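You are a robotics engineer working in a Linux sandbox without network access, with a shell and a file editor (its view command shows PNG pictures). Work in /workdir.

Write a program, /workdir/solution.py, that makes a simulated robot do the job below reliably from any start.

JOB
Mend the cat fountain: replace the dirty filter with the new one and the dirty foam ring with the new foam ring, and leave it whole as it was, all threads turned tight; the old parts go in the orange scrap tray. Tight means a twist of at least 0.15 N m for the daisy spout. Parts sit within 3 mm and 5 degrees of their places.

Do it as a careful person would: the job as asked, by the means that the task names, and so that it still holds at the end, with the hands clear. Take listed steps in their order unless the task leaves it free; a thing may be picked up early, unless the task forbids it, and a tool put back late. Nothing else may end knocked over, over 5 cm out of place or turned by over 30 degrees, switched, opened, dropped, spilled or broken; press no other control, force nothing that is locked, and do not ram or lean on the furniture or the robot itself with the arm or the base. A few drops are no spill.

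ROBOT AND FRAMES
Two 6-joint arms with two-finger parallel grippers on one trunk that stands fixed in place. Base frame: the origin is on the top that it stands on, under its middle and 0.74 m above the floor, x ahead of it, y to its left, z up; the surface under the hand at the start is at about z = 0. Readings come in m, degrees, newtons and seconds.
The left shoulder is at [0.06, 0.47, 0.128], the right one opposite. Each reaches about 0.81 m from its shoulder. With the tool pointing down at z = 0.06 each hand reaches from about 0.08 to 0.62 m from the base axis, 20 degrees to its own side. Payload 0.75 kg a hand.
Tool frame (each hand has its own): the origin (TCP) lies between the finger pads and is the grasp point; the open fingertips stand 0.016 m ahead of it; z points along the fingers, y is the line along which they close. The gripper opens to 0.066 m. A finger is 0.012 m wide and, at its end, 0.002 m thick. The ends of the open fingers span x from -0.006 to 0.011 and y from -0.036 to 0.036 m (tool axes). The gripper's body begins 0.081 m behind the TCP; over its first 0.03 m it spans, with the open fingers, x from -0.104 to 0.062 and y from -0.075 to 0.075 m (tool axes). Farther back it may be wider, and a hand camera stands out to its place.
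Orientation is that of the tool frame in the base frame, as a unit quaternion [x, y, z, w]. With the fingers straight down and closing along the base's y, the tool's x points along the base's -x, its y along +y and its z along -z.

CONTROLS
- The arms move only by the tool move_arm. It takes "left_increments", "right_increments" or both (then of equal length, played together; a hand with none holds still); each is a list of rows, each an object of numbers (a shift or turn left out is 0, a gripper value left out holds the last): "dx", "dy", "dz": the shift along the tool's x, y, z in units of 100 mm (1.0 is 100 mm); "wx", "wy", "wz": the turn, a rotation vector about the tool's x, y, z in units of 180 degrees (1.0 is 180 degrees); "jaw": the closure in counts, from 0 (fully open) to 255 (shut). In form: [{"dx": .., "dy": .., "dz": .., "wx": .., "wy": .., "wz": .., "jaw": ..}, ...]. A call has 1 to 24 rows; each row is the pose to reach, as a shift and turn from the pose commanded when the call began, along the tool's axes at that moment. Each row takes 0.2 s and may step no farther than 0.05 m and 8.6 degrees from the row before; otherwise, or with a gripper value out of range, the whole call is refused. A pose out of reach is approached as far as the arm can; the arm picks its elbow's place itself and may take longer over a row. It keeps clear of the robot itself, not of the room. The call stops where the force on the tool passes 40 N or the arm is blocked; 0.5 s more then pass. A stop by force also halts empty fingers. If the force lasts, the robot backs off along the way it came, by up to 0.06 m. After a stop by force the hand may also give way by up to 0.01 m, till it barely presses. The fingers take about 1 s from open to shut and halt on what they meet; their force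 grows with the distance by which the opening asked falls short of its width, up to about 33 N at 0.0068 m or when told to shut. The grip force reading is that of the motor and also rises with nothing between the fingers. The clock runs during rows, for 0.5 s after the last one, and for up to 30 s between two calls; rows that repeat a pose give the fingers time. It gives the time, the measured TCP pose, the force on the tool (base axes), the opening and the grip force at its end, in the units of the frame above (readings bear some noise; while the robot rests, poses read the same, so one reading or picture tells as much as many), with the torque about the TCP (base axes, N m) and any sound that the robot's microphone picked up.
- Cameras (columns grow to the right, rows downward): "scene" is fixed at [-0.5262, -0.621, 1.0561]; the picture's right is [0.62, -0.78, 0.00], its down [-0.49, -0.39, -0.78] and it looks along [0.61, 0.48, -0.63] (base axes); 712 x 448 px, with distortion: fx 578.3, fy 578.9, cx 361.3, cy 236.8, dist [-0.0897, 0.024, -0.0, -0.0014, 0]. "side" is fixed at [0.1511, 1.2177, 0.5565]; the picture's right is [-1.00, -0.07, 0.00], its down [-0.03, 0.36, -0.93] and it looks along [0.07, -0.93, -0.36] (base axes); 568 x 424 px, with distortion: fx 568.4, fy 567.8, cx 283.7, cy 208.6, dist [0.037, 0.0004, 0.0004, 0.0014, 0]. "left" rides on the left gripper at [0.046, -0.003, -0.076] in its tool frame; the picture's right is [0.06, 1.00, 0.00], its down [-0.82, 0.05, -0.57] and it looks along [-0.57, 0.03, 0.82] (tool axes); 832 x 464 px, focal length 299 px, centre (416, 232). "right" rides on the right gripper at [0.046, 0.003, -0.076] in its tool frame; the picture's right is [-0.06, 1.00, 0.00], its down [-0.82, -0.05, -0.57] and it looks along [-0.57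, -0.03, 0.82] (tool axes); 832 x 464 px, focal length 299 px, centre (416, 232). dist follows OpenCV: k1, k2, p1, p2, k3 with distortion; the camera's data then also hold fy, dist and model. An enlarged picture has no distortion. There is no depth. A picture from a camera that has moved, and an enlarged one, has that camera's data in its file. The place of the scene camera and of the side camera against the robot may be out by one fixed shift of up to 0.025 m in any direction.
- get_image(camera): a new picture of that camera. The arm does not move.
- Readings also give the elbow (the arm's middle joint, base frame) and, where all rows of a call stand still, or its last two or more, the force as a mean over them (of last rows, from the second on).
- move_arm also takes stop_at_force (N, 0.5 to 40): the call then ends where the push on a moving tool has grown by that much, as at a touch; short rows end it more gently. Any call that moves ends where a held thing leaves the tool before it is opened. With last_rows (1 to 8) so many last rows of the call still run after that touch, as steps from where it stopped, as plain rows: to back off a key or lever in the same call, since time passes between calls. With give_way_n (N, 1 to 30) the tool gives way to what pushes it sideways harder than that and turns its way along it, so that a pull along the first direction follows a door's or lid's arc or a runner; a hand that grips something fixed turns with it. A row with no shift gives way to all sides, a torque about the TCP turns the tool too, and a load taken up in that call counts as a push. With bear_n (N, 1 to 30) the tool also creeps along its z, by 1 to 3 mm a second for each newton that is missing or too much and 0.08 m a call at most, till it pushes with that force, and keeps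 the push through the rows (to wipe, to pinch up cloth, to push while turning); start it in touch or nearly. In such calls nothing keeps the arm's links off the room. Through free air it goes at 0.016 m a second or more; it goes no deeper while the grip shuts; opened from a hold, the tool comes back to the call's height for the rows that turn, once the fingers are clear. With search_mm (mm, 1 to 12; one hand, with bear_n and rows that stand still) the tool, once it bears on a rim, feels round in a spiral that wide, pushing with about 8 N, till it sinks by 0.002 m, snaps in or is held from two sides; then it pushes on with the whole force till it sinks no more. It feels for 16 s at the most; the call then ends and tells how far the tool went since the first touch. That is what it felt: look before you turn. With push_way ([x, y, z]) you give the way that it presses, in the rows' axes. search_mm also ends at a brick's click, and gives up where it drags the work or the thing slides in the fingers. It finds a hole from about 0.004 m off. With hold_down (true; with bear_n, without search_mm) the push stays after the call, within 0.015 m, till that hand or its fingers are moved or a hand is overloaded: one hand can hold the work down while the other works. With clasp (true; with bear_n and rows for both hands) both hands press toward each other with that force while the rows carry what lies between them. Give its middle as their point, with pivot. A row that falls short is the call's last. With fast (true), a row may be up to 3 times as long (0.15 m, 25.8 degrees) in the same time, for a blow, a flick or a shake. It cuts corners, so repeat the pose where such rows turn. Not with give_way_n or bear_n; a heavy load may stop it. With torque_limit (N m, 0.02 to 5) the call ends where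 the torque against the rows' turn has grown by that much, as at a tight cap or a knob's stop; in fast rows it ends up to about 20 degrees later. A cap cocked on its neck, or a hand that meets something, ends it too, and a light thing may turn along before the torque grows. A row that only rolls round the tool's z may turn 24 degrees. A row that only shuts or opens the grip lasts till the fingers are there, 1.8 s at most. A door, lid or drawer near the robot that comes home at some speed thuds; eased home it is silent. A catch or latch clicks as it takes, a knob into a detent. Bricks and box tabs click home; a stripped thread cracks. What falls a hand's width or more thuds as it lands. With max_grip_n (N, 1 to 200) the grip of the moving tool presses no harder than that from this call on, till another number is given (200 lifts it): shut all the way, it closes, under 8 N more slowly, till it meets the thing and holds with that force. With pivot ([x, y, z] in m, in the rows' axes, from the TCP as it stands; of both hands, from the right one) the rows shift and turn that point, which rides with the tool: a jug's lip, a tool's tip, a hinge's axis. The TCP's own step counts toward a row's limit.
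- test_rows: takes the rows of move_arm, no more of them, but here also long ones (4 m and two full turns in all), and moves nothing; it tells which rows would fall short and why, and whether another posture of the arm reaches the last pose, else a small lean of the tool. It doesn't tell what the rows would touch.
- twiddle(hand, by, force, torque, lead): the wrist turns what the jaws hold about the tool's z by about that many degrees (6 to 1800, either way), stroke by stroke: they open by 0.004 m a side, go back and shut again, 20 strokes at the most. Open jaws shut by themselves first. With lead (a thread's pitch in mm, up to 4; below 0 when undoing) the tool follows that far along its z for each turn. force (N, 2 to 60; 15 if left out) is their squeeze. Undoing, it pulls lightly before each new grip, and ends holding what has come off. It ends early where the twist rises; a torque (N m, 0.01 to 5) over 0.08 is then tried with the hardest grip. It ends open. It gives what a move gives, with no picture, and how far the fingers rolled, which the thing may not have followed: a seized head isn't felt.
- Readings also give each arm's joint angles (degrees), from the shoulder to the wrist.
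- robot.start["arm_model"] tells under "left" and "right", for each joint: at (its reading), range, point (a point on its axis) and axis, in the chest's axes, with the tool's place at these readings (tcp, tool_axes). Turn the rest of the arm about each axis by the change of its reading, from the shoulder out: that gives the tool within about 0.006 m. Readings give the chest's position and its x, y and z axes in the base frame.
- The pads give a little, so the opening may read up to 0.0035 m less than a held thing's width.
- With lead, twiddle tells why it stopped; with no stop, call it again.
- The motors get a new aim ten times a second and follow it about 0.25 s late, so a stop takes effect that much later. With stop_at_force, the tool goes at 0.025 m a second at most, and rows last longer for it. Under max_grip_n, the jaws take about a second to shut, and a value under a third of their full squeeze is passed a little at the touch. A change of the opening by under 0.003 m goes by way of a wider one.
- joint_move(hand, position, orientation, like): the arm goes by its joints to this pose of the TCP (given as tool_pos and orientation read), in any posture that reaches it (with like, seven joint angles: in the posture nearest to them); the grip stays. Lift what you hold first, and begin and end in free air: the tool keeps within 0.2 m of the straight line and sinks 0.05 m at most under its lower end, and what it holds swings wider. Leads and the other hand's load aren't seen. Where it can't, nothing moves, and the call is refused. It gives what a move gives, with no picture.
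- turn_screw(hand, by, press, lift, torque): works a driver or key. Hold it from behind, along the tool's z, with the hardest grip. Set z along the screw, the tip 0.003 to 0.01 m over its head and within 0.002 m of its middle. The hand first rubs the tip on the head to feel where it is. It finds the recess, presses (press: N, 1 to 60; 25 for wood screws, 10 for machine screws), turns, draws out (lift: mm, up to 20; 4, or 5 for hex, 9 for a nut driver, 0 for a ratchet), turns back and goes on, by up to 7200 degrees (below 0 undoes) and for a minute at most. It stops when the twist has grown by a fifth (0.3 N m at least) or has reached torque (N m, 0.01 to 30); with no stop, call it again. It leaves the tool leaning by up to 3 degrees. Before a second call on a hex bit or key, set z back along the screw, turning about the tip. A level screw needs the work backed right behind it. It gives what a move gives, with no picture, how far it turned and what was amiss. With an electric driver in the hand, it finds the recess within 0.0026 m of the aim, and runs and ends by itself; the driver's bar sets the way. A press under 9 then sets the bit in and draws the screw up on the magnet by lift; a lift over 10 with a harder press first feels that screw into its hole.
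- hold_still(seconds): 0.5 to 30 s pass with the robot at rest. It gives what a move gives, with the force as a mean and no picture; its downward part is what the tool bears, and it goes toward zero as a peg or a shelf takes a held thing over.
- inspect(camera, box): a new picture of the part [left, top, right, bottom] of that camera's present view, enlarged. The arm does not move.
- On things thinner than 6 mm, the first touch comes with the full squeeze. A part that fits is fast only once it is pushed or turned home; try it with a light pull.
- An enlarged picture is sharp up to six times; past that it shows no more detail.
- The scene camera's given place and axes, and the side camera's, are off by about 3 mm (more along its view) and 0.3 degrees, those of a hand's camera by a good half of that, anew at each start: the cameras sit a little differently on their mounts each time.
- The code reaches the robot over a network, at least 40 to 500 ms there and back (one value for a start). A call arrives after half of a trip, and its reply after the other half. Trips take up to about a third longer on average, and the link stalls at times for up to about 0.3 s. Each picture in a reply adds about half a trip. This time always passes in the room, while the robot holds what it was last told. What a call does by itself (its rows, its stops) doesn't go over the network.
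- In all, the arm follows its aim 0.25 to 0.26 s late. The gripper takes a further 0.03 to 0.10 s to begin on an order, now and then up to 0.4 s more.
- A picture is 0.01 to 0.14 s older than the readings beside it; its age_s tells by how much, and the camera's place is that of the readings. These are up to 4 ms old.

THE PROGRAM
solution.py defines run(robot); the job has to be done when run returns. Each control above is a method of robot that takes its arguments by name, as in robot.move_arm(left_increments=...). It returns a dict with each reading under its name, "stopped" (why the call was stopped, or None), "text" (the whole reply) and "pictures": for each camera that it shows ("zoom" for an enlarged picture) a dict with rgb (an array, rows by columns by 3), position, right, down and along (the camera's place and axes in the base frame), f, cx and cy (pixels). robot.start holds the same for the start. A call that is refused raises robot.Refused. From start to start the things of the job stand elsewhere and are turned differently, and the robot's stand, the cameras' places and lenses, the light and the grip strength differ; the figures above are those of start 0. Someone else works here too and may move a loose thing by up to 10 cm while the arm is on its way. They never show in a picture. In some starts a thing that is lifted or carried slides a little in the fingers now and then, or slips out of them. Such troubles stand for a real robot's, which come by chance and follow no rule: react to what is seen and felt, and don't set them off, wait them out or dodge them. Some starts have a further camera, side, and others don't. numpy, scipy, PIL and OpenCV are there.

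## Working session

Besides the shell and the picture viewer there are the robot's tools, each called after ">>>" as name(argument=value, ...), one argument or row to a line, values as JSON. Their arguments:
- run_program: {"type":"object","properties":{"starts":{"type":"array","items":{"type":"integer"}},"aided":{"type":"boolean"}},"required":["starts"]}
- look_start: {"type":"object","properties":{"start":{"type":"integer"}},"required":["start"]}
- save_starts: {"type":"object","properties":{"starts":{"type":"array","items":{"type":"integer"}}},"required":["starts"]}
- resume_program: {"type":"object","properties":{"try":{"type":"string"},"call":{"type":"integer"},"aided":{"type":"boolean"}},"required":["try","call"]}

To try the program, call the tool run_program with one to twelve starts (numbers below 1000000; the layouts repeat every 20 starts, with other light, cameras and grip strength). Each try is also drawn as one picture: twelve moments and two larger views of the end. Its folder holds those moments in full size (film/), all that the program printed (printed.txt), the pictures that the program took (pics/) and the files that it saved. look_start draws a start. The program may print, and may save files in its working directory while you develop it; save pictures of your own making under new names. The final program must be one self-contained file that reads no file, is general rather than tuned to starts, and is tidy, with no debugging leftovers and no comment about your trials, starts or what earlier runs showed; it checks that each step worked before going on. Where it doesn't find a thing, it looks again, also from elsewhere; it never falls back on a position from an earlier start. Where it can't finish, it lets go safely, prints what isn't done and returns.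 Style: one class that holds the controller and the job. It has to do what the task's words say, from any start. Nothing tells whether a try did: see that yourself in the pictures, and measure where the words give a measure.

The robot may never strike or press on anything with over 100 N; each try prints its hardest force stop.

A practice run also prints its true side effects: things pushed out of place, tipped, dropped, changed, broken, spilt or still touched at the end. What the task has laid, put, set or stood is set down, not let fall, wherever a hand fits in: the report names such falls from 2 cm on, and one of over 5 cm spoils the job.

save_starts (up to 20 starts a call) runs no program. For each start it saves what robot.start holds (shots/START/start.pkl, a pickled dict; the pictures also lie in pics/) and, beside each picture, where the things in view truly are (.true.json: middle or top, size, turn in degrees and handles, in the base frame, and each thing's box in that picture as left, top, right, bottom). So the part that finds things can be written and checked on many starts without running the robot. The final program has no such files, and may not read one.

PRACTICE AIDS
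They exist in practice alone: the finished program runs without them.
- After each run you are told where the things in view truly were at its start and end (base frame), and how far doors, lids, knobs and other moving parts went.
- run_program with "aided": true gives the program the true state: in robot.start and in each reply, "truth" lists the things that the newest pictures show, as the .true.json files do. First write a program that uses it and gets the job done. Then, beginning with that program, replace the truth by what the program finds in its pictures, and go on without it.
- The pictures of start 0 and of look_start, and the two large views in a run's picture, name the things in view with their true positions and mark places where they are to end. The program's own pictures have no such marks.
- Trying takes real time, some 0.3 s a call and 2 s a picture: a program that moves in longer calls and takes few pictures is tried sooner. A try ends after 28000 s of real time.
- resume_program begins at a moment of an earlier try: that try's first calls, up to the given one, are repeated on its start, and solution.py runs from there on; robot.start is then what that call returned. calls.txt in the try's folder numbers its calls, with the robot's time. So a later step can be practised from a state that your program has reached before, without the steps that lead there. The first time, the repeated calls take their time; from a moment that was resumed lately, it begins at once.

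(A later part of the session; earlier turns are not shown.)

```bash
cd /workdir/dev; cat k_map.py
```

```text
    # ---------------------------------------------------------------- the table and what stands on it

    def look_round(self, hand, radius=0.22, sides=(-20, 15, 48, 78), pitch=0.0):
        """Pictures from above everything, from the hand's own side to the middle of the table."""
        shoulder = self.arms[hand].shoulder
        for side in sides:
            yaw = -np.sign(shoulder[1]) * side * DEG
            place = np.r_[shoulder + (radius + 0.001 * abs(side)) * self.heading(yaw), 0.3]
            self.swing(hand, place, self.downward(yaw, (pitch - 0.25 * abs(side)) * DEG))
            yield self.snapshot(hand)

    def look_all_over(self):
        """Views of the whole table, as far as the hands reach."""
        for radius, pitch in ((0.2, 30), (0.24, 0)):
            for hand in self.by_nearness(self.poses[BOWL][0]):
                self.use(hand)
                self.rise(hand)
                yield from self.look_round(hand, radius, (90, 55, 20, -20), pitch)

    def find_fountain(self, views):
        """The fountain's rough place. The pictures taken are added to views."""
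        for radius, sides in ((0.22, (78, 48, 15, -20)), (0.3, (-5, 30, 62, 90)), (0.16, (100, 70, 40, 10))):
            fresh = []
            for hand in HANDS:
                self.use(hand)
                fresh += self.look_round(hand, radius, sides)
            views += fresh
            sightings = list(filter(None, (self.find_dashes(view, UP * self.parts[DISH].seat) for view in fresh)))
            if sightings:
                return max(sightings, key=lambda seen: len(seen.pixels)).middle
        raise Trouble("the fountain is nowhere to be seen")

    def survey(self):
        """Find the fountain, calibrate both arms on it, then map the table."""
        for hand in HANDS[::-1]:
            self.park(hand)
        for _ in range(3):
            views, dishes = [], {}
            centre = self.find_fountain(views)
            for hand in self.by_nearness(centre)[::-1]:
                self.use(hand)
                dishes[hand] = self.calibrate(hand, centre, views)
            if all(dish is not None for dish in dishes.values()):
                break
        else:
            raise Trouble("the arms cannot be calibrated")
        self.put_bowl(self.reconcile(dishes))
        self.main = self.by_nearness(self.poses[BOWL][0])[0]
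        views = [self.place_view(view) for view in views]
        self.see_tray(views)
        self.map_room(views)
        for name in (NEW_FILTER, NEW_FOAM):
            self.spot_in_any(views, name)

    def map_points(self):
        return MAP_CORNER + np.moveaxis(np.indices(MAP_SHAPE), 0, -1) * MAP_CELL

    def bare_table(self, view, wood):
        """Mask of the pixels that show bare wood."""
        tint, size = self.chroma(view.image), np.linalg.norm(wood)
        along, across = tint @ wood / size ** 2, np.abs(tint @ (wood[::-1] * [1, -1])) / size
        bare = (along > 0.4) & (along < 2.4) & (across < 0.05 + 0.15 * along * size) & (view.image[..., 0] > 45)
        return cv2.morphologyEx(bare.astype(np.float32), cv2.MORPH_OPEN, np.ones((3, 3))) * view.clear

    def map_room(self, views):
        """Space is free where bare wood was seen through it, and above such space. Keeps the distance to the rest."""
        points, votes = self.map_points(), np.zeros(MAP_SHAPE)
        for hand in HANDS:
            own = [view for view in views if view.hand == hand]
            wood = np.median(np.vstack([self.chroma(view.rgb[:150:8, ::8] * self.arms[hand].balance).reshape(-1, 2)
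                                        for view in own if view.place[2] > 0.33]), 0)
            for view in map(self.prepare, own):
                rays = points - view.place
                steep = -rays[..., 2] > 0.35 * np.linalg.norm(rays, axis=-1)
                votes += self.sample(self.bare_table(view, wood), self.project(view, points)) * steep
        free = np.maximum.accumulate(votes > [0.9] + np.zeros(MAP_SHAPE) + 0.9 * (points[..., 2] > 0), axis=2)
        free |= np.linalg.norm((points - self.poses[BOWL][0])[..., :2], axis=-1) < 0.115
        if self.tray is not None:
            free |= (np.abs((points - self.tray[0]) @ self.tray[1])[..., :2] < TRAY_HALF + 0.025).all(-1)
        free[..., -2:] |= (np.linalg.norm(points[..., :2], axis=-1) > 0.06)[..., -2:]
        self.room = distance_transform_edt(free, sampling=MAP_CELL)

    def room_at(self, points):
        """How far points are from the things that are known only from the map."""
        cells = np.moveaxis((np.asarray(points) - MAP_CORNER) / MAP_CELL, -1, 0)
        return map_coordinates(self.room, cells.reshape(3, -1), order=1, mode="nearest").reshape(cells.shape[1:]) - 0.005

    def see_tray(self, views):
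        """Find the orange tray in the views; keeps its place and turn. Gives whether it was found."""
        cell, orange = 0.004, 0
        middle, reach = (np.array([0.25, 0.0]), 0.6) if self.tray is None else (self.tray[0], 0.3)
        for view in map(self.prepare, views):
            colours, points = self.flatten(view, view.image, middle, reach, TRAY_RIM * 0.7, cell)
            weight = self.sample(view.clear, self.project(view, points))
            weight *= ((view.place[2] / np.linalg.norm(points - view.place, axis=2)) ** 4) * (self.in_front(view, points))
            red = self.chroma(colours)[..., 0] > 0.5
            orange = orange + np.dstack([weight * red, weight])
        proof = ((2 * orange[..., 0] - orange[..., 1]) / (orange[..., 1] + 0.01)).astype(np.float32)
        steps = np.stack(np.meshgrid(*[np.arange(-32, 33) * cell] * 2, indexing="ij"), -1)
        best = (0.22, None)
        for yaw in np.arange(0, 180, 4) * DEG:
            outside = (np.abs(steps @ self.turn(UP * yaw)[:2, :2]) - TRAY_HALF).max(2)
            shape = np.where(outside < 0.02, np.clip(-outside / cell, -1, 1), 0) * (outside > -0.025)
            shape = (shape / np.abs(shape).sum()).astype(np.float32)
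            votes = 2 * cv2.filter2D(proof, -1, shape) - cv2.filter2D(np.abs(proof), -1, np.abs(shape))
            votes *= cv2.filter2D(np.maximum(proof, 0), -1, np.maximum(shape, 0)) > 0.14
            if votes.max() > best[0]:
                place = points[np.unravel_index(votes.argmax(), votes.shape)]
                best = (votes.max(), (np.r_[place[:2], TRAY_FLOOR], self.turn(UP * yaw)))
        self.tray = best[1] or self.tray
        return best[1] is not None

    def in_front(self, view, points):
        """Which of these points of the table are not hidden by the fountain or by what the hand holds."""
        arm, seen = self.arms[view.hand], np.ones(points.shape[:-1], bool)
        for name, (place, _) in self.solids():
            part, place = self.parts[name], view.tcp + view.tool @ arm.in_hand[0] if name == arm.holds else place
            for z in (place[2], place[2] + part.height * 0.7):
                crossing = view.place + (points - view.place) * np.clip((z - view.place[2]) / (points[..., 2:] - view.place[2]), 0, 1)
                seen &= np.linalg.norm((crossing - place)[..., :2], axis=-1) > part.radius + 0.003
        return seen

    def spot_in_any(self, views, name):
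        """Note where a loose part lies, if the views agree on a place. Gives whether they do."""
        fits = list(filter(None, (self.spot_part([view], name, view.place, 0.35, flat=True) for view in map(self.prepare, views[::2]))))
        places = np.array([fit.pose[0] for fit in fits]).reshape(-1, 3)
        near = np.linalg.norm(places[:, None] - places, axis=2) < 0.012
        weights = np.array([fit.support ** 3 * fit.count for fit in fits])
        if fits and near[(near @ weights).argmax()].sum() >= 2:
            self.poses[name] = fits[(near[(near @ weights).argmax()] * weights).argmax()].pose
        return name in self.poses

    # ---------------------------------------------------------------- planning

    def hand_points(self, opening):
        """Points all over the fingers and the body of the hand, in tool axes."""
        points = []
        for z in np.arange(TIP, -0.076, -0.004):
            low, high, thick = (np.interp(-z, -FINGER[:, 0], FINGER[:, k]) for k in (1, 2, 3))
            points += [(x, side * (opening / 2 + y), z) for side in (-1, 1) for x in np.linspace(low, high, 4)
                       for y in (0, thick / 2, thick)]
        for low, high in HAND_BOXES:
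            points += list(np.stack(np.meshgrid(*np.linspace(low, high, 6).T), -1).reshape(-1, 3))
        return np.array(points)

    def tray_distance(self, points):
        """How far points are from the tray's walls."""
        local = (points - self.tray[0]) @ self.tray[1]
        across = np.abs((np.abs(local[..., :2]) - TRAY_HALF + 0.004).max(-1)) - 0.004
        return np.hypot(np.maximum(across, 0), np.maximum(points[..., 2] - TRAY_RIM, 0)) + np.minimum(across, 0)

    def crowding(self, name, points, place, tool):
        """The cost of bringing the hand down to this pose round a part: it grows as other things come near."""
        points = place + points @ tool.T
        points = np.vstack([points, points[::3] + UP * 0.015, points[::3] + UP * 0.03])
        gaps = [self.distance(other, pose, points).min() for other, pose in self.solids(name, *self.stack * (name in self.stack))]
        gaps += [points[points[:, 2] > 0.01, 2].min()]
        if self.tray is not None:
            gaps.append(self.tray_distance(points).min())
        unknown = self.room_at(points[points[:, 2] > 0.06]).min()
        return (np.maximum(0, 1 - np.array(gaps) / 0.012) ** 2).sum() * 8 + max(0, 1 - unknown / 0.04) ** 2 * 3

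    def easiest(self, hand, name, opening, choices):
        """Of the (place, tool, cost) choices, the reachable one that leaves the hand most room."""
        points, best = self.hand_points(opening), (np.inf, None)
        costs = [cost + self.crowding(name, points, place, tool) for place, tool, cost in choices]
        for i in np.argsort(costs):
            place, tool, _ = choices[i]
            if costs[i] >= best[0]:
                break
            q = self.joints_for(hand, place, tool, spare=6 * DEG)
            if q is not None and self.joints_for(hand, self.overhead(hand, place), tool, q) is not None:
                best = min(best, (costs[i] + 0.3 * (q[5] / np.pi) ** 2, i))
        if best[1] is None:
            raise Trouble(f"the {hand} hand cannot reach for the {name}")
        return choices[best[1]][:2]

    def overhead(self, hand, place):
        """The point over this place at which the hand, and what it holds, pass above the fountain."""
        arm = self.arms[hand]
        top = max((pose[0][2] + self.parts[name].height for name, pose in self.solids(arm.holds)), default=0.2)
        return np.r_[place[:2], max(top + 0.016 + (TIP if arm.holds is None else arm.in_hand[0][2]), 0.135, place[2])]

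    def lean_for(self, hand, place):
        """The least outward lean of the tool with which the hand reaches this place; None if none does."""
        for lean in (0, -10, -20):
            tool = self.downward(self.bearing(hand, place), lean * DEG)
            if self.joints_for(hand, np.r_[place[:2], 0.14], tool, spare=12 * DEG) is not None:
                return lean * DEG
        return None

    def choose_spot(self, name, hands):
        """A clear spot on the table for a part, that these hands reach. It is kept free of other parts from now on."""
        radius, purpose = self.parts[name].radius, name if len(hands) == 1 else "handing over"
        points = self.map_points()[..., 0, :].reshape(-1, 3)
        points = points[(np.abs(points[:, 0] - 0.25) < 0.175) & (np.abs(points[:, 1]) < 0.555)]
        taken = [(pose[0], self.parts[other].radius + 0.01 * (other == BOWL)) for other, pose in self.solids(name)]
        taken += [spot for other, spot in self.spots.items() if other != purpose]
        gaps = np.min([self.room_at(points)] + [np.linalg.norm((points - place)[:, :2], axis=1) - size for place, size in taken], 0)
        if self.tray is not None:
            gaps = np.minimum(gaps, (np.abs((points - self.tray[0]) @ self.tray[1])[:, :2] - TRAY_HALF).max(1))
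        reaches = np.array([np.linalg.norm(points[:, :2] - self.arms[hand].shoulder, axis=1) for hand in hands])
        merit = np.minimum(gaps - radius, 0.04) + 2 * np.minimum(gaps - radius - 0.012, 0)
        merit += 0.5 * np.minimum(self.room_at(points + UP * 0.12) - 0.12, 0) - 0.03 * np.linalg.norm(points - self.poses[BOWL][0], axis=1)
        merit -= (0.25 * np.maximum(reaches - 0.52, 0) + 0.5 * np.maximum(0.24 - reaches, 0)).sum(0)
        leaning = len(hands) > 1
        for i in np.argsort(-merit):
            if gaps[i] > radius and reaches[:, i].max() < (0.66 if leaning else 0.53):
                if all(self.lean_for(hand, points[i]) is not None for hand in hands):
                    self.spots[purpose] = (points[i], radius)
                    return points[i]
        raise Trouble(f"the table has no room for the {name}")

    def route(self, hand, place, tool):
        """Motor angles for a level move, straight or in an arc, whichever keeps farther from things."""
        arm, points, routes = self.arms[hand], self.hand_points(self.gap(hand))[::7], []
        if arm.holds:
            points = np.vstack([points, arm.in_hand[0] + self.parts[arm.holds].points[::7] @ arm.in_hand[1].T])
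        for path in (self.line(hand, place, tool, 0.03), self.sweep(hand, place, tool, 0.03)):
            poses = [self.chain(hand, q + arm.offsets)[:2] for q in path]
            room = np.array([min(self.room_at(at + points @ axes.T).min(), np.linalg.norm(at[:2] - arm.shoulder) - 0.15)
                             for at, axes in poses])
            routes.append((np.mean(np.maximum(0, 0.06 - room) ** 2), len(routes), path))
        return min(routes)[2]

    def rise(self, hand):
        """Go straight up to where the hand passes above the fountain."""
        place, tool = self.pose(hand)
        clear = self.overhead(hand, place)
        while clear[2] > place[2] + 0.004 and self.joints_for(hand, clear, tool, self.joints(hand), spare=0) is None:
            clear[2] -= 0.004
        if clear[2] > place[2] + 0.004:
            self.move(hand, clear, tool, step=0.02)

    def travel(self, hand, place, tool, within=None):
        """Go over everything to the point above a place; within asks for that precision there."""
        self.use(hand)
        self.rise(hand)
        place = self.overhead(hand, place)
        path = self.route(hand, place, tool)
        if within:
            self.settle(hand, place, tool, within, path)
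        else:
            self.drive(hand, path)

    def park(self, hand):
        """Draw the hand up and back to its own side."""
        arm = self.arms[hand]
        if BOWL in self.poses:
            self.rise(hand)
        place, bearing = self.pose(hand)[0], self.bearing(hand, self.pose(hand)[0])
        if np.linalg.norm(place[:2] - arm.shoulder) > 0.36 and self.room is None:
            self.move(hand, np.r_[arm.shoulder + 0.3 * self.heading(bearing), max(place[2], 0.25)], self.downward(bearing), step=0.04)
        self.swing(hand, np.r_[arm.shoulder + [0.22, 0], 0.28], self.downward(0))
        arm.parked = True

    def use(self, hand):
        """Get the other hand out of this one's way."""
        for other, arm in self.arms.items():
            if other != hand and not arm.parked:
                self.park(other)
        self.arms[hand].parked = False

    def put_bowl(self, centre):
        """Note the bowl's place, and with it that of all that sits on its riser."""
        self.poses[BOWL] = (np.r_[centre[:2], 0], np.eye(3))
        for name in self.stack:
            axes = self.aligned(self.poses[name][1], UP) if name in self.poses else np.eye(3)
            self.poses[name] = (np.r_[centre[:2], self.parts[name].seat], axes)
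```

```bash
cd /workdir/dev; sed -n 1,240p k_job.py
```

```text
    # ---------------------------------------------------------------- keeping track of the parts

    def note(self, name, pose):
        """Keep a part's measured pose. Its turn about its own axis does not show, and stays as it was."""
        self.poses[name] = (pose[0], self.aligned(self.poses.get(name, pose)[1], pose[1][:, 2]))

    def by_the_bowl(self, name):
        return np.linalg.norm((self.poses[name][0] - self.poses[BOWL][0])[:2]) < 0.108

    def see_bowl(self, view, reach=0.0):
        """Measure the fountain's place, by the dish while that is on, else by the bowl's rim. Gives whether it was seen."""
        if DISH in self.stack:
            found = self.find_dashes(view, self.poses[DISH][0])
            if found:
                self.put_bowl(found.middle)
        else:
            steps, (place, axes) = np.arange(-reach, reach + 0.001, 0.04), self.poses[BOWL]
            found = self.best_fit([view], BOWL, [((place + [x, y, 0], axes), [0.004, 0.004, 0.0005, 0.2 * DEG])
                                                 for x in steps for y in steps], 0.025)
            if found:
                self.put_bowl(found.pose[0])
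        return found is not None

    def see(self, views, name, centre, reach=0.0):
        """Measure a part where it is thought to be or, failing that, within reach of centre. Gives whether it was seen."""
        if name == BOWL or name in self.stack:
            return self.see_bowl(views[-1]) or (reach > 0 and self.see_bowl(views[-1], reach))
        if name == DISH:
            found = self.find_dashes(views[-1], self.poses[DISH][0] * [1, 1, 0])
            if found:
                self.note(name, (np.r_[found.middle, 0], np.eye(3)))
            return found is not None
        found = None
        if name in self.poses:
            spread = [0.004, 0.004, 0.005, 6 * DEG] if self.by_the_bowl(name) else [0.004, 0.004, 0.0015, DEG]
            found = self.best_fit(views, name, [(self.poses[name], spread)], 0.015)
        if reach and (found is None or found.support < 0.75):
            found = max(filter(None, (found, self.spot_part(views, name, centre, reach))), key=lambda fit: fit.support, default=None)
        if found:
            self.note(name, found.pose)
        return found is not None

    def see_held(self, hand):
        """Check that the hand still holds its part, and measure how that sits in the fingers. Gives the view."""
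        arm, view = self.arms[hand], self.look(hand)
        name, (place, axes) = arm.holds, self.poses[arm.holds]
        if not self.grips(hand, name):
            raise Trouble(f"the {name} has left the {hand} hand")
        if name == DISH:
            found = self.find_dashes(view, place)
        else:
            spread = [0.002, 0.002, 0.002, (0.3 if name == SPOUT else 4) * DEG]
            found = self.best_fit([view], name, [((place + view.tool[:, 2] * shift, axes), spread)
                                                 for shift in (0, -0.003, 0.003, -0.006, 0.006)], 0.008)
        if found:
            self.note(name, found.pose)
            arm.in_hand = self.compose(self.inverse((view.tcp, view.tool)), self.poses[name])
        return view

    def grips(self, hand, name):
        return abs(self.gap(hand) - self.parts[name].width + 0.001) < 0.005

    def circle(self, centre):
        """Views of a place from above and from several sides."""
        hand = self.by_nearness(centre)[0]
        for side, back in ((0, 0.05), (60, 0.08), (-60, 0.08), (0, 0.16), (120, 0.06), (-120, 0.06)):
            poses = (self.viewpoint(hand, centre, side * DEG, back + more, 0.19, (8 - 200 * more) * DEG) for more in (0, 0.06, 0.12))
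            pose = next(filter(None, poses), None)
            if pose:
                self.travel(hand, *pose)
                yield self.look(hand)

    def search(self, name):
        """Look for a part where it was last, then in the bowl, then all over the table."""
        for centre in [self.poses[known][0] for known in dict.fromkeys((name, BOWL)) if known in self.poses]:
            for view in self.circle(centre):
                if self.see([view], name, centre, 0.16):
                    return
        if not any(self.see([view], name, view.place, 0.4) for view in map(self.prepare, self.look_all_over())):
            raise Trouble(f"the {name} is nowhere to be seen")

    def find_tray(self, hand):
        """Look at the tray, past the side of what the hand holds; failing that, look all over the table."""
        views = []
        for side, back in ((0.11, 0.0), (-0.11, 0.0), (0.11, 0.08), (-0.11, 0.08)) if self.tray else ():
            aim = self.tray[0][:2] + side * self.heading(self.bearing(hand, self.tray[0]) + np.pi / 2)
            pose = self.viewpoint(hand, aim, 0, back, 0.19)
            if pose:
                self.travel(hand, *pose)
                views.append(self.look(hand))
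                if self.see_tray(views):
                    return
        self.tray = None
        if not self.see_tray(self.look_all_over()):
            raise Trouble("the scrap tray is nowhere to be seen")

    # ---------------------------------------------------------------- taking and setting down

    def opening_for(self, name):
        return min(OPEN, self.parts[name].width + 0.012)

    def grasp_pose(self, name, tool):
        part, (foot, axes) = self.parts[name], self.poses[name]
        pads = foot + axes[:, 2] * (part.grip - PAD + 0.004 * abs(tool[:, 0] @ axes[:, 2]))
        return pads - tool @ [0.002 * (name in RINGS), 0, PAD], tool

    def plan_grasp(self, hand, name, lean):
        """The best grasp of a part, with the hand leaning against its axis by lean at least."""
        pitches = np.array([0, -10, 10, -20, 20] if name in RINGS else [0]) * DEG
        tilt = self.aligned(np.eye(3), self.poses[name][1][:, 2] if self.lean_of(self.poses[name]) > 3 * DEG else UP)
        choices = []
        for yaw in self.bearing(hand, self.poses[name][0]) + np.arange(0, 360, 15) * DEG:
            for pitch in pitches[np.abs(pitches) >= min(-lean, pitches.max()) - DEG]:
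                place, tool = self.grasp_pose(name, tilt @ self.downward(yaw, pitch))
                choices.append((place, tool, 3 * pitch ** 2 + 0.1 * (pitch > 0) + 2 * self.lean_of((place, tool)) ** 2))
        return self.easiest(hand, name, self.opening_for(name), choices)

    def approach(self, hand, name, lean):
        """Bring the open fingers round a part."""
        self.set_fingers(hand, OPEN)
        for _ in range(4):
            place, tool = self.plan_grasp(hand, name, lean)
            before, views = self.poses[name], []
            for side in (0,) if name in self.stack or not self.by_the_bowl(name) else (-0.03, 0.03):
                self.travel(hand, place + side * tool[:, 1] * [1, 1, 0], tool)
                views.append(self.look(hand))
            if not self.see(views, name, before[0], 0.12):
                self.search(name)
                self.travel(hand, place, tool)
            if np.linalg.norm(self.poses[name][0] - before[0]) < 0.006 and self.poses[name][1][:, 2] @ before[1][:, 2] > np.cos(5 * DEG):
                break
        else:
            raise Trouble(f"the {name} does not stay in one place")
        hover = UP * (self.parts[name].height + 0.03 - self.parts[name].grip)
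        if self.by_the_bowl(name) and name not in self.stack:
            hover[2] = max(hover[2], 0.1 - place[2])
        self.set_fingers(hand, self.opening_for(name))
        self.settle(hand, self.grasp_pose(name, tool)[0] + hover, tool)
        if name not in self.stack:
            before = self.poses[name][0]
            if not self.see(views + [self.look(hand)], name, before) or np.linalg.norm(self.poses[name][0] - before) > 0.008:
                raise Trouble(f"the {name} is no longer under the hand")
        place = self.grasp_pose(name, tool)[0]
        if not self.glide(hand, place, tool, stride=0.008) and self.pose(hand)[0][2] > place[2] + 0.005:
            raise Trouble(f"the fingers cannot get round the {name}")

    def close_on(self, hand, name):
        self.set_fingers(hand, 0, self.parts[name].force)
        if not self.grips(hand, name):
            self.set_fingers(hand, self.opening_for(name))
            raise Trouble(f"the fingers missed the {name}")

    def caught(self, name):
        """Whether a ring hangs on the bowl's wall."""
        foot = self.poses[name][0] - self.poses[BOWL][0]
        return name in RINGS and abs(np.linalg.norm(foot[:2]) - 0.09) < 0.011 and foot[2] < self.parts[BOWL].face[2] - 0.004

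    def work_loose(self, hand, name):
        """Draw the held ring up the bowl's wall, so slowly that the bowl stays down."""
        place, tool = self.pose(hand)
        for lift in np.arange(0.002, self.parts[BOWL].face[2] + 0.004 - self.poses[name][0][2], 0.002):
            self.glide(hand, place + UP * lift, tool, stride=0.002)
            self.call("hold_still", seconds=5)
            self.look(hand)
            if not self.grips(hand, name):
                raise Trouble(f"the {name} does not come off the bowl's wall")

    def pick(self, hand, name, lean):
        """Take a part and lift it clear."""
        arm, part = self.arms[hand], self.parts[name]
        self.approach(hand, name, lean)
        if name == SPOUT and name in self.stack:
            self.unscrew(hand)
        else:
            self.close_on(hand, name)
        place, tool = self.pose(hand)
        foot, axes = self.compose(self.inverse((place, tool)), self.poses[name])
        arm.holds, arm.in_hand = name, (foot * [1, 0, 1], self.aligned(axes, axes[:, 2] * [1, 0, 1]))
        if self.by_the_bowl(name):
            clear = place + UP * max(part.entry - self.poses[name][0][2], 0.005)
            if self.caught(name):
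                self.work_loose(hand, name)
            self.stack = [other for other in self.stack if other != name]
            self.glide(hand, clear, tool, stride=0.012)
        self.rise(hand)
        self.see_held(hand)

    def carrying_pose(self, hand, foot, yaw):
        """The tool pose that holds its part upright, turned by yaw, with its foot there."""
        return self.compose((foot, self.turn(UP * yaw)), self.inverse(self.arms[hand].in_hand))

    def plan_setting(self, hand, foot):
        """The best turn in which to set the held part down there; dish and cage keep the one that they had."""
        name, yaws = self.arms[hand].holds, np.arange(-180, 180, 10) * DEG
        choices = [(*self.carrying_pose(hand, foot, yaw), 3 * abs(yaw) * (name in (DISH, CAGE))) for yaw in yaws]
        tool = self.easiest(hand, name, self.opening_for(name), choices)[1]
        return self.angle_of((tool @ self.arms[hand].in_hand[1])[:, 0])

    def lower(self, hand, foot, yaw, start):
        """Lower the held part, from this height of its foot on, until it rests. Gives how far above foot it does."""
        place, tool = self.carrying_pose(hand, foot, yaw)
        self.settle(hand, place + UP * (start - foot[2]), tool)
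        self.glide(hand, place - UP * 0.006, tool, stride=0.003)
        return self.pose(hand)[0][2] - place[2]

    def release(self, hand):
        """Let go of the part where it rests, and go up."""
        arm, (place, tool) = self.arms[hand], self.pose(hand)
        name, arm.holds = arm.holds, None
        self.poses[name] = self.compose((place, tool), arm.in_hand)
        self.bear(hand)
        self.set_fingers(hand, self.opening_for(name))
        self.glide(hand, place + UP * (self.parts[name].height + 0.024 - self.parts[name].grip), tool)
        self.rise(hand)
        self.set_fingers(hand, OPEN)

    def set_down(self, hand, foot):
        """Set the held part down on the table or in the tray."""
        name, yaw = self.arms[hand].holds, self.plan_setting(hand, foot)
        self.travel(hand, *self.carrying_pose(hand, foot, yaw))
        self.see_held(hand)
        self.move(hand, *self.carrying_pose(hand, foot + UP * 0.035, yaw), step=0.02)
        if self.lower(hand, foot, yaw, foot[2] + 0.018) > 0.009:
            self.spots[len(self.spots)] = (foot, self.parts[name].radius)
            raise Trouble(f"something lies where the {name} was to go")
        self.release(hand)
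        self.poses[name] = (np.r_[self.poses[name][0][:2], foot[2]], self.aligned(self.poses[name][1], UP))
        if not self.see([self.look(hand)], name, foot, 0.08):
            self.search(name)

    def lean_between(self, hand, name, goal):
        """The lean with which a hand carries a part from its place to goal; None if it cannot."""
        leans = [self.lean_for(hand, place) for place in (self.poses[name][0], goal)]
        return None if None in leans else min(leans)

    def set_aside(self, name, hands=None):
        """Move a part to a clear spot that these hands reach."""
        hand = self.by_nearness(self.poses[name][0])[0]
        spot = self.choose_spot(name, hands or [hand])
```

```bash
cd /workdir/dev; sed -n 241,480p k_job.py; cat k_end.py; cat dbg.py; cat x13.py
```

```text
        lean = self.lean_between(hand, name, spot)
        if lean is None:
            raise Trouble(f"the {name} is out of reach")
        self.pick(hand, name, lean)
        self.set_down(hand, spot)

    def fetch(self, name, goal):
        """Take a part in a hand that reaches goal, handing it over by way of the table if need be. Gives that hand."""
        for _ in range(3):
            hands = [self.main] if name in (DISH, SPOUT) else self.by_nearness(goal)
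            leans = {hand: self.lean_between(hand, name, goal) for hand in hands}
            hand = max((hand for hand in hands if leans[hand] is not None), key=leans.get, default=None)
            if hand:
                self.pick(hand, name, leans[hand])
                return hand
            self.set_aside(name, HANDS)
        raise Trouble(f"neither hand can bring the {name} to its place")

    # ---------------------------------------------------------------- the spout's thread

    def regrip_spout(self, hand, wrist, foot):
        """Turn the open hand back to this wrist angle, centre it on the spout, whose foot is at this height, and take hold."""
        self.bear(hand)
        self.roll(hand, wrist - self.wrist(hand))
        self.see_bowl(self.look(hand))
        self.settle(hand, self.poses[BOWL][0] + UP * (foot + self.parts[SPOUT].grip), self.downward(self.yaw(hand)))
        self.close_on(hand, SPOUT)

    def unscrew(self, hand):
        """Turn the spout, which stands between the open fingers, until it lifts without the fountain."""
        part = self.parts[SPOUT]
        for stroke in range(7):
            self.regrip_spout(hand, WRIST_END, min(part.seat + stroke * THREAD_LEAD * WRIST_END / np.pi, THREAD_START))
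            if stroke == 0:
                self.bear(hand, 0.002)
                self.roll(hand, -20 * DEG, step=4 * DEG)
            self.bear(hand)
            stopped = self.roll(hand, -WRIST_END - self.wrist(hand), THREAD_LEAD, step=8 * DEG)
            if stopped:
                raise Trouble(f"the spout does not turn freely ({stopped})")
            if stroke >= 3:
                place, tool = self.pose(hand)
                self.glide(hand, place + UP * 0.008, tool, stride=0.004)
                dish = self.find_dashes(self.look(hand), self.poses[DISH][0])
                if dish and dish.pose[0][2] < self.parts[DISH].seat + 0.003:
                    self.poses[SPOUT] = (self.pose(hand)[0] - UP * part.grip, np.eye(3))
                    return
                self.glide(hand, place, tool, stride=0.003)
                self.bear(hand)
            self.set_fingers(hand, OPEN)
        raise Trouble("the spout does not come off")

    def twist(self, hand):
        return self.state[hand + "_moment"][2]

    def tighten(self, hand, idle):
        """Turn on in small steps. Gives whether the twist has risen to tight."""
        for step in range(30):
            if self.wrist(hand) > WRIST_END + 8 * DEG or (step > 14 and self.twist(hand) - idle < 0.06):
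                break
            self.roll(hand, 1.5 * DEG)
            self.call("hold_still", seconds=0.5)
            if self.twist(hand) - idle > TWIST:
                return True
        return False

    def screw(self, hand):
        """Turn the spout, which is held on the riser's tip, until it is tight; then open the fingers."""
        turned, twists = 0.0, []
        while turned < 6 * 2 * np.pi:
            if self.wrist(hand) > WRIST_END - 15 * DEG:
                self.bear(hand)
                self.set_fingers(hand, OPEN)
                self.regrip_spout(hand, -WRIST_END, max(THREAD_START - THREAD_LEAD * turned / (2 * np.pi), self.parts[SPOUT].seat))
            self.bear(hand, 0.002 * (turned < 400 * DEG))
            before, step = self.wrist(hand), (7 if turned < 700 * DEG else 3.5) * DEG
            stopped = self.roll(hand, min(WRIST_END - before, 23 * step), THREAD_LEAD, step, torque_limit=0.12)
            turned += self.wrist(hand) - before
            if not stopped:
                twists.append(self.twist(hand))
            elif self.tighten(hand, np.median(twists or [0.05])):
                self.set_fingers(hand, OPEN)
                if turned < 600 * DEG:
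                    raise Trouble("the spout jams before it is home")
                return
        self.set_fingers(hand, OPEN)
        raise Trouble("the spout's thread does not catch")

    # ---------------------------------------------------------------- the job

    def in_tray(self, name):
        return (np.abs((self.poses[name][0] - self.tray[0]) @ self.tray[1]) < [*(TRAY_HALF - 0.02), 0.025]).all()

    def tray_place(self, name):
        """The end of the tray that is farther from the other old part, else the one nearer to the fountain."""
        ends = [self.tray[0] + way * 0.034 * self.tray[1][:, 0] for way in (-1, 1)]
        others = [self.poses[other][0] for other in (OLD_FILTER, OLD_FOAM) if other != name and self.in_tray(other)]
        return max(ends, key=lambda end: np.linalg.norm(end - others[0]) if others else -np.linalg.norm(end - self.poses[BOWL][0]))

    def scrap(self, name):
        """Put an old part in the tray."""
        if self.tray is None:
            self.find_tray(self.main)
        if not self.in_tray(name):
            hand = self.fetch(name, self.tray_place(name))
            self.find_tray(hand)
            self.set_down(hand, self.tray_place(name))
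        if not self.in_tray(name):
            raise Trouble(f"the {name} is not in the tray")

    def slip_on(self, hand):
        """Lower the held part over the riser as far as it goes by itself, feeling round for the way in."""
        name, part = self.arms[hand].holds, self.parts[self.arms[hand].holds]
        rest = THREAD_START if name == SPOUT else part.seat
        yaw = self.plan_setting(hand, self.poses[BOWL][0] + UP * rest)
        self.travel(hand, *self.carrying_pose(hand, self.poses[BOWL][0], yaw))
        if name == SPOUT:
            yaw += WRIST_END + self.wrist(hand)
            self.roll(hand, -WRIST_END - self.wrist(hand))
        for shift in [0, 0, *(0.0017 * np.exp(np.arange(5) * 0.4j * np.pi)), *(0.0032 * np.exp(np.arange(8) * 0.25j * np.pi))]:
            self.move(hand, *self.carrying_pose(hand, self.poses[BOWL][0] + UP * (part.entry + 0.015), yaw), step=0.008)
            view = self.see_held(hand)
            if name != DISH and not self.see([view], BOWL, None, 0.12):
                raise Trouble("the fountain is not where it was")
            if self.lower(hand, self.poses[BOWL][0] + [np.real(shift), np.imag(shift), rest], yaw, part.entry + 0.012) < 0.004:
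                return
            self.glide(hand, *self.carrying_pose(hand, self.poses[BOWL][0] + UP * (part.entry + 0.005), yaw))
        raise Trouble(f"the {name} does not go on")

    def check_seated(self, hand, name):
        """Make sure by eye that the top part sits in its place."""
        part, view = self.parts[name], self.look(hand)
        if not self.see([view], BOWL, None):
            self.search(BOWL)
            view = self.look(hand)
        seat = self.poses[name]
        if name == DISH:
            found = self.find_dashes(view, seat[0])
        else:
            spread = [0.001, 0.001, 0.003, (1 if name == SPOUT else 3) * DEG]
            found = self.best_fit([view], name, [((seat[0] + UP * rise, seat[1]), spread) for rise in (0, 0.006, 0.012)], 0.003)
        if not found or np.linalg.norm(found.pose[0] - seat[0]) > 0.004 or self.lean_of(found.pose) > (1.2 if name == DISH else 5) * DEG:
            raise Trouble(f"the {name} does not sit in its place")

    def mount(self, name):
        """Put a part on the riser."""
        if name == DISH and not self.see([self.look(self.main)], BOWL, None):
            self.search(BOWL)
        hand = self.fetch(name, self.poses[BOWL][0])
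        self.slip_on(hand)
        self.stack.append(name)
        if name == SPOUT:
            self.arms[hand].holds = None
            self.screw(hand)
            self.rise(hand)
        else:
            self.release(hand)
        self.put_bowl(self.poses[BOWL][0])
        self.check_seated(hand, name)

    def gather(self):
        """Find the new parts, so that the hands keep clear of them."""
        for name in (NEW_FOAM, NEW_FILTER):
            if name not in self.poses:
                self.search(name)

    def take_out(self, name):
        if self.by_the_bowl(name):
            self.set_aside(name)

    def free_hands(self):
        """Set down what is still held, look for what was lost, and raise the open hands."""
        for hand, arm in self.arms.items():
            name = arm.holds
            if name and self.grips(hand, name):
                self.set_down(hand, self.choose_spot(name, [hand]))
            elif not arm.parked:
                arm.holds = None
                self.set_fingers(hand, min(OPEN, self.gap(hand) + 0.012))
                self.rise(hand)
                if name:
                    self.poses[name] = (self.pose(hand)[0] * [1, 1, 0], self.aligned(self.poses[name][1], UP))
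                    self.set_fingers(hand, OPEN)
                    self.search(name)

    def attempt(self, step, *arguments):
        for tries in range(1, TRIES + 1):
            try:
                if tries > 1:
                    self.free_hands()
                return step(*arguments)
            except Trouble as trouble:
                if tries == TRIES:
                    raise
                print(f"Trying again: {trouble}.")

    def plan(self):
        self.survey()
        self.choose_spot(OLD_FILTER, HANDS)
        self.choose_spot(DISH, [self.main])

    def steps(self):
        steps = [("look over the table", self.plan)]
        steps += [(f"take off the {name}", self.take_out, name) for name in (SPOUT, DISH, CAGE)]
        steps += [("find the new parts", self.gather)]
        steps += [(f"scrap the {name}", self.scrap, name) for name in (OLD_FILTER, OLD_FOAM)]
        steps += [("clear the bowl", self.take_out, NEW_FILTER)]
        return steps + [(f"put on the {name}", self.mount, name) for name in (NEW_FOAM, NEW_FILTER, CAGE, DISH, SPOUT)]

    def withdraw(self):
        """Let go of everything safely and take both hands away."""
        for action, *arguments in [(self.free_hands,)] + [(self.park, hand) for hand in HANDS]:
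            try:
                action(*arguments)
            except Trouble as trouble:
                print(f"While withdrawing: {trouble}.")

    def mend(self):
        steps = self.steps()
        for done, (_, step, *arguments) in enumerate(steps):
            try:
                self.attempt(step, *arguments)
            except Trouble as trouble:
                print(f"Giving up: {trouble}. Not done: {', '.join(what for what, *_ in steps[done:])}.")
                break
        else:
            print("The fountain is mended and the old parts are in the tray.")
        self.withdraw()


def run(robot):
    FountainJob(robot).mend()
import pickle, sys, glob, os, copy
import numpy as np, cv2
np.set_printoptions(precision=4,suppress=True,linewidth=200)
LOG=None
def log(*a):
    global LOG
    if LOG is None: LOG=open('dbg.txt','a',buffering=1)
    print(*a,file=LOG)
def make(Base):
    class Dbg(Base):
        def __init__(s,robot,resume=None):
            s.truths={}; s.views=[]
            if resume:
                d=pickle.load(open(resume,'rb')); s.__dict__.update(d); s.robot=robot; s.views=[]; s.parts={n:s.new_part(**f) for n,f in Base.__init__.__globals__['PARTS'].items()}
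                if 'left_tool_pos' in robot.start: s.state=robot.start
            else:
                s.ncall=0; Base.__init__(s,robot)
            s.take(robot.start)
        def take(s,r):
            for t in r.get('truth') or []: s.truths[t['name']+('' if 'centre' in t else ' top')]=t
        def call(s,control,**kw):
            r=Base.call(s,control,**kw); s.ncall+=1; s.take(r)
            h=kw.get('hand') or ('left' if 'left_increments' in kw else 'right' if 'right_increments' in kw else None)
            ex={k:v for k,v in r.items() if k not in('text','pictures','truth','time_s','taken') and not k.startswith(('left_','right_','chest','left joints','right joints')) and v is not None}
            short={k:(len(v) if k.endswith('increments') else v) for k,v in kw.items()}
            if h:
                p,R=s.pose(h); tilt=np.degrees(R[:2,2])
                log(f'#{s.ncall} t={r["time_s"]:.0f}',control,short,'p',np.round(p*1e3,1),'tilt',tilt.round(1),'yaw %.0f'%np.degrees(s.yaw(h)),'F',r[h+'_ft_force'],'Mz',r[h+'_moment'][2],'gap %.1f'%(r[h+'_finger_gap']*1e3),r[h+'_gripper_force'],ex or '')
            elif control!='get_image': log(f'#{s.ncall}',control,short,ex or '')
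            return r
        def send(s,h,commands,**o):
            q0=s.joints(h); r=Base.send(s,h,commands,**o); a=s.arms[h]
            pickle.dump((s.ncall,h,q0,a.command,s.joints(h),a.bias,a.play,s.state[h+'_ft_force'],s.state[h+'_moment'],len(commands),a.holds,r),open('dyn.pkl','ab')); return r
        def snapshot(s,hand):
            v=Base.snapshot(s,hand); v.n=s.ncall; v.truth=copy.deepcopy(s.truths); s.keep(v); log(f'#{s.ncall} look',hand); return v
        def fit_arm(s,h,S):
            r=Base.fit_arm(s,h,S); log('   fit',h,len(S),len(S[-1].pixels),'%.2f'%r[0],r[1]); return r
        def keep(s,v):
            os.makedirs('v',exist_ok=True); d=dict(v.__dict__); d.pop('rgb'); pickle.dump(d,open(f'v/{v.n:03d}.pkl','wb')); cv2.imwrite(f'v/{v.n:03d}.png',v.rgb[:,:,::-1],[cv2.IMWRITE_PNG_COMPRESSION,1])
        def checkpoint(s,tag=''):
            d={k:v for k,v in s.__dict__.items() if k not in('robot','views','parts')}; d['state']={k:v for k,v in s.state.items() if k!='pictures'}; d['room']=None if s.room is None else s.room.astype(np.float32)
            pickle.dump(d,open(f'ck{s.ncall}.pkl','wb')); log('CHECKPOINT',s.ncall,tag)
        def tell(s,*names):
            for n in names:
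                t=s.truths.get(n); log('   truth',n,t and {k:t[k] for k in('centre','size','yaw','tilt','foot_top_z') if k in t})
        def zoom(s,cam,point,r,tag):
            from lib0 import project
            p=s.call('get_image',camera=cam)['pictures'][cam]; u=project(p,np.array(point,float))[0]; k=p['f']*r/np.linalg.norm(point-p['position'])
            H,W=p['rgb'].shape[:2]; box=[int(max(0,u[0]-k*W/H)),int(max(0,u[1]-k)),int(min(W,u[0]+k*W/H)),int(min(H,u[1]+k))]
            z=s.call('inspect',camera=cam,box=box)['pictures']['zoom']; cv2.imwrite(f'z_{tag}.png',z['rgb'][:,:,::-1]); return z
        TN={'bowl':'cat fountain','cage':'filter cage'}
        def true(s,n):
            t=s.truths.get(s.TN.get(n,n)); return None if t is None else np.r_[t['centre'][:2],t['foot_top_z'][0]]
        def cmp(s,n,tag=''):
            t=s.true(n); T=s.truths.get(s.TN.get(n,n),{})
            if n in s.poses: log('  ~',tag,n,(s.poses[n][0]*1e3).round(1),'lean %.1f'%np.degrees(s.lean_of(s.poses[n])),'err',None if t is None else ((s.poses[n][0]-t)*1e3).round(1),'true tilt',T.get('tilt'),'yaw',T.get('yaw'))
        def best_fit(s,views,name,guesses,reach):
            f=Base.best_fit(s,views,name,guesses,reach)
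            if f or len(guesses)<5: log('  fit',name,len(views),len(guesses),f and ('sup %.2f n %d like %.2f'%(f.support,f.count,f.likeness),(f.pose[0]*1e3).round(1).tolist(),'%.1f'%np.degrees(s.lean_of(f.pose))))
            return f
        def find_dashes(s,v,level):
            f=Base.find_dashes(s,v,level)
            if s.main: log('  dashes',f and (len(f.pixels),(f.pose[0]*1e3).round(1).tolist(),'%.1f'%np.degrees(s.lean_of(f.pose))))
            return f
        def see(s,views,name,*a):
            r=Base.see(s,views,name,*a); s.cmp(name,'see %s'%r); return r
        def see_held(s,h):
            v=Base.see_held(s,h); a=s.arms[h]; s.cmp(a.holds,'held'); log('  in_hand',(a.in_hand[0]*1e3).round(1),np.degrees(a.in_hand[1][:2,2]).round(1)); return v
        def see_tray(s,views):
            r=Base.see_tray(s,views); t=s.truths.get('orange scrap tray',{}); log('  ~ tray',r,s.tray and (s.tray[0],round(np.degrees(s.angle_of(s.tray[1][:,0])))),t.get('centre'),t.get('yaw')); return r
        def glide(s,h,place,tool,**k):
            r=Base.glide(s,h,place,tool,**k); log('  glide',r,((s.pose(h)[0]-place)*1e3).round(1)); return r
        def lower(s,*a):
            r=Base.lower(s,*a); log('  LOWER %.1f'%(r*1e3)); return r
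        def easiest(s,hand,name,opening,choices):
            p,R=Base.easiest(s,hand,name,opening,choices); log('  easiest',hand,name,(p*1e3).round(),'yaw %.0f'%np.degrees(s.angle_of(R[:,1])-np.pi/2),'z',R[:,2].round(2),'crowd %.2f'%s.crowding(name,s.hand_points(opening),p,R)); return p,R
        def work_loose(s,h,n):
            s.loose=(h,n); log('@ LOOSE',n,f'#{s.ncall}')
            try: Base.work_loose(s,h,n)
            finally: s.loose=None
        def look(s,h):
            v=Base.look(s,h)
            if getattr(s,'loose',None) and s.truths:
                b=s.truths['cat fountain']; r=s.truths[s.loose[1]]; d=np.array(r['centre'])-b['centre']
                log('  % bowl',b['centre'],b.get('tilt'),b.get('yaw'),'ring',r['centre'],r.get('tilt'),r.get('yaw'),'r %.0f'%(np.hypot(*d[:2])*1e3),'tcp',(s.pose(h)[0]*1e3).round(1),'gap %.1f'%(s.gap(h)*1e3))
            return v
        def free_hands(s):
            import traceback; log('@ RETRY'); Base.free_hands(s)
    for n in('approach','pick','set_down','slip_on','check_seated','search','screw','unscrew','tighten','release','find_tray'):
        def w(s,*a,_n=n,_f=getattr(Base,n),**k):
            log('>',_n,*[x for x in a if isinstance(x,str)],f't={s.state["time_s"]:.0f}')
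            try: return _f(s,*a,**k)
            except Exception as e:
                if not getattr(e,'told',0): log('@ TROUBLE in',_n,f'#{s.ncall}',repr(e)); e.told=1
                raise
        setattr(Dbg,n,w)
    return Dbg
def run(robot):
    import time, traceback
    resume=open('/workdir/dev/resume.txt').read().split() if robot.start['time_s']>1 else None
    s=Dbg(robot,resume and resume[0]); first=getattr(s,'next_step',0); last=int(resume[1]) if resume and len(resume)>1 else 99
    for i,(what,step,*args) in enumerate(s.steps()):
        if i<first or i>last: continue
        log('@ STEP',i,what,f'#{s.ncall} t={s.state["time_s"]:.0f} cpu={time.process_time():.0f} {time.strftime("%H:%M")}')
        try: s.attempt(step,*args)
        except Exception as e:
            log('@ FAILED',traceback.format_exc()); print('failed',what,repr(e)); return
        s.next_step=i+1; s.checkpoint(what)
    s.withdraw()
    log('@ DONE',s.state['time_s'],time.process_time())
    for n in ('cat fountain','daisy spout','drinking dish','filter cage','new filter','new foam ring','dirty filter','dirty foam ring'): s.tell(n)
```

```bash
cd /workdir/dev; cat t11.py; echo ------; cat t7.py; echo -----; cat off.py; cat sub.py; cat ov.sh lg.sh; ls /workdir; ls /workdir/tries 2>/dev/null | tail -30
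```

```text
from t10 import *
np.set_printoptions(precision=1)
x=[10.62,53.3,10.82,55.3,9.38,57.9,2.9,59.9]
for sp in(0.3,8):
    o=ev(x,0,sp); print(o.mean(0).round(2).tolist(),o.std(0).round(2).tolist())
part=s.parts[SPOUT]
for run in S:
    t=open(f'/workdir/runs/{run}/dbg.txt').read()
    if 'STEP 12' not in t: continue
    b=o[[v[2]==run for v in V]].mean(0); q=S[run]; q.parts[SPOUT]=part; print(run,'bias',b[1:3])
    t=t[t.index('STEP 12'):]; t=t[:t.index('> screw')]; k=0
    for l in t.split('\n'):
        m=re.match(r'#(\d+) look',l)
        if m: n=int(m[1])
        m=re.match(r'#\d+ t=\d+ move_arm .* p \[(.*?)\] tilt \[(.*?)\] yaw (\S+) F \[(.*?)\]',l)
        if m and k>0: P.append((np.array(m[1].split(),float),np.array(m[2].split(),float),float(m[3])))
        m=re.match(r'  ~ held daisy spout \[(.*?)\] lean (\S+) err \[(.*?)\] true tilt (\S+)',l)
        if m: p=np.array(m[1].split(),float)/1e3; tt=m[4]; nn=n
        m=re.match(r'  ~ see True bowl \[(.*?)\]',l)
        if m: bb=np.array(m[1].split(),float); P=[]; k+=1
        m=re.match(r'  LOWER (\S+)',l)
        if m and k<7:
            v=q.prepare(load(run,nn)); f=q.fit_part([v],SPOUT,(p,np.eye(3)),[.002,.002,.002,8*DEG],[],windows=(3,2,1.5,1.2,1.2,1.2))
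            ax=v.tool.T@f.pose[1][:,2]; top=v.tool.T@(f.pose[0]+f.pose[1]@[0,0,.054]-v.tcp)*1e3; ax[:2]-=np.radians(b[1:3]); ih=top-54*ax
            pp,ti,yaw=min(P,key=lambda q:abs(q[0][2]-ih[2]-104.5)); a=np.radians(yaw); X=-np.array([np.cos(a),np.sin(a)]); Y=np.array([-np.sin(a),np.cos(a)])
            ff=pp[:2]+ih[0]*X+ih[1]*Y+ih[2]*np.radians(ti)-bb[:2]; f0=ff+54*ax[0]*X+54*ax[1]*Y
            print('   ','IN ' if float(m[1])<4 else 'out','tilt',np.degrees(ax[:2]),tt,'foot',np.array([ff@X,ff@Y]),'%.1f'%np.hypot(*ff),'untilted %.1f'%np.hypot(*f0))
------
import re,glob,numpy as np
np.set_printoptions(precision=1,suppress=True,linewidth=200)
for d in sorted(glob.glob('/workdir/runs/02[25]_start*')):
    t=open(d+'/dbg.txt').read()
    if 'STEP 12' not in t: continue
    t=t[t.index('STEP 12'):]; t=t[:t.index('> screw')] if '> screw' in t else t
    print(d.split('/')[-1]); k=0; P=[]
    for l in t.split('\n'):
        m=re.match(r'#\d+ t=\d+ move_arm .* p \[(.*?)\] tilt \[(.*?)\] yaw (\S+) F \[(.*?)\]',l)
        if m: P.append((np.array(m[1].split(),float),np.array(m[2].split(),float),float(m[3]),np.array(m[4].split(','),float)))
        m=re.match(r'  ~ held daisy spout \[(.*?)\] lean (\S+) err \[(.*?)\] true tilt (\S+)',l)
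        if m: eh=np.array(m[3].split(),float); tt=m[4]
        m=re.match(r'  in_hand \[(.*?)\] \[(.*?)\]',l)
        if m: ih=np.array(m[1].split(),float)
        m=re.match(r'  ~ see True bowl \[(.*?)\] lean \S+ err \[(.*?)\]',l)
        if m: b=np.array(m[1].split(),float); eb=np.array(m[2].split(),float); P=[]
        m=re.match(r'  LOWER (\S+)',l)
        if m:
            k+=1
            if k>7: continue
            def foot(q):
                p,ti,yaw,F=q; a=np.radians(yaw); X=-np.array([np.cos(a),np.sin(a)]); Y=np.array([-np.sin(a),np.cos(a)])
                f=p[:2]+ih[0]*X+ih[1]*Y+ih[2]*np.radians(ti)-b[:2]; return np.array([f@X,f@Y]),X,Y
            q=min(P,key=lambda q:abs(q[0][2]-ih[2]-104.5)); f,X,Y=foot(q); e=(eh-eb)[:2]
            print('   LOWER',m[1],'foot@entry(tool xy)',f,'z %.1f'%(q[0][2]-ih[2]),'vis err',np.array([e@X,e@Y]),'tilt',tt,'in_hand',ih,'maxF %.0f'%max(q[3][2] for q in P))
-----
# offline harness
import pickle,glob,sys,time,os
from vl import *
src=''.join(open('/workdir/dev/'+f).read() for f in('k_head.py','k_kin.py','k_cal.py','k_see.py','k_map.py','k_job.py') if os.path.exists('/workdir/dev/'+f)); exec(compile(src,'core','exec'))
def job(start=3):
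    return FountainJob(SimpleNamespace(start=pickle.load(open(f'/workdir/shots/{start%20}/start.pkl','rb'))))
def overlay(s,v,name,pose,others=(),size=400,r=None,text=''):
    part=s.parts[name]; P=pose[0]+pose[1]@[0,0,part.face[2]]; r=r or part.radius*1.35
    u=proj(v,P); k=v.f*r/np.linalg.norm(P-v.place); sc=size/(2*k); M=np.array([[sc,0,size/2-sc*u[0]],[0,sc,size/2-sc*u[1]]]); im=cv2.warpAffine(v.rgb[:,:,::-1],M,(size,size),flags=cv2.INTER_CUBIC)
    pts=s.contour(v,name,pose,others)
    for p in (proj(v,pose[0]+pts@pose[1].T)@M[:,:2].T+M[:,2]) if len(pts) else []: cv2.circle(im,(int(round(p[0]*16)),int(round(p[1]*16))),18,(0,0,255),-1,cv2.LINE_AA,4)
    cv2.putText(im,text,(3,size-5),0,0.5,(0,255,255),1); return im
def sub(f,a,b,n=1):
    f='/workdir/dev/'+f; t=open(f).read(); assert t.count(a)==n,(f,a,t.count(a)); open(f,'w').write(t.replace(a,b))
def between(f,a,b,new):
    f='/workdir/dev/'+f; t=open(f).read(); i=t.index(a); j=t.index(b,i) if b else len(t); open(f,'w').write(t[:i]+new+t[j:])
#!/bin/bash
# overview of a batch: troubles only
for d in /workdir/runs/$1_start*; do echo "== $(basename $d) $(grep '^@ STEP' $d/dbg.txt | tail -1 | cut -c1-80) $(grep -c . $d/calls.txt)"; grep -E '^@ (TROUBLE|DONE)' $d/dbg.txt | cut -c1-${2:-150}; done
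#!/bin/bash
# compact view of a debug log
cat /workdir/runs/$1*/dbg.txt | grep -v hold_still | sed -e "s/move_arm {'\(.\)[a-z]*_increments': /mv \1/" -e "s/'centre': //" -e "s/'foot_top_z': //" | cut -c1-${2:-160}
dev
my
pics
runs
shots
solution.py
start0
```

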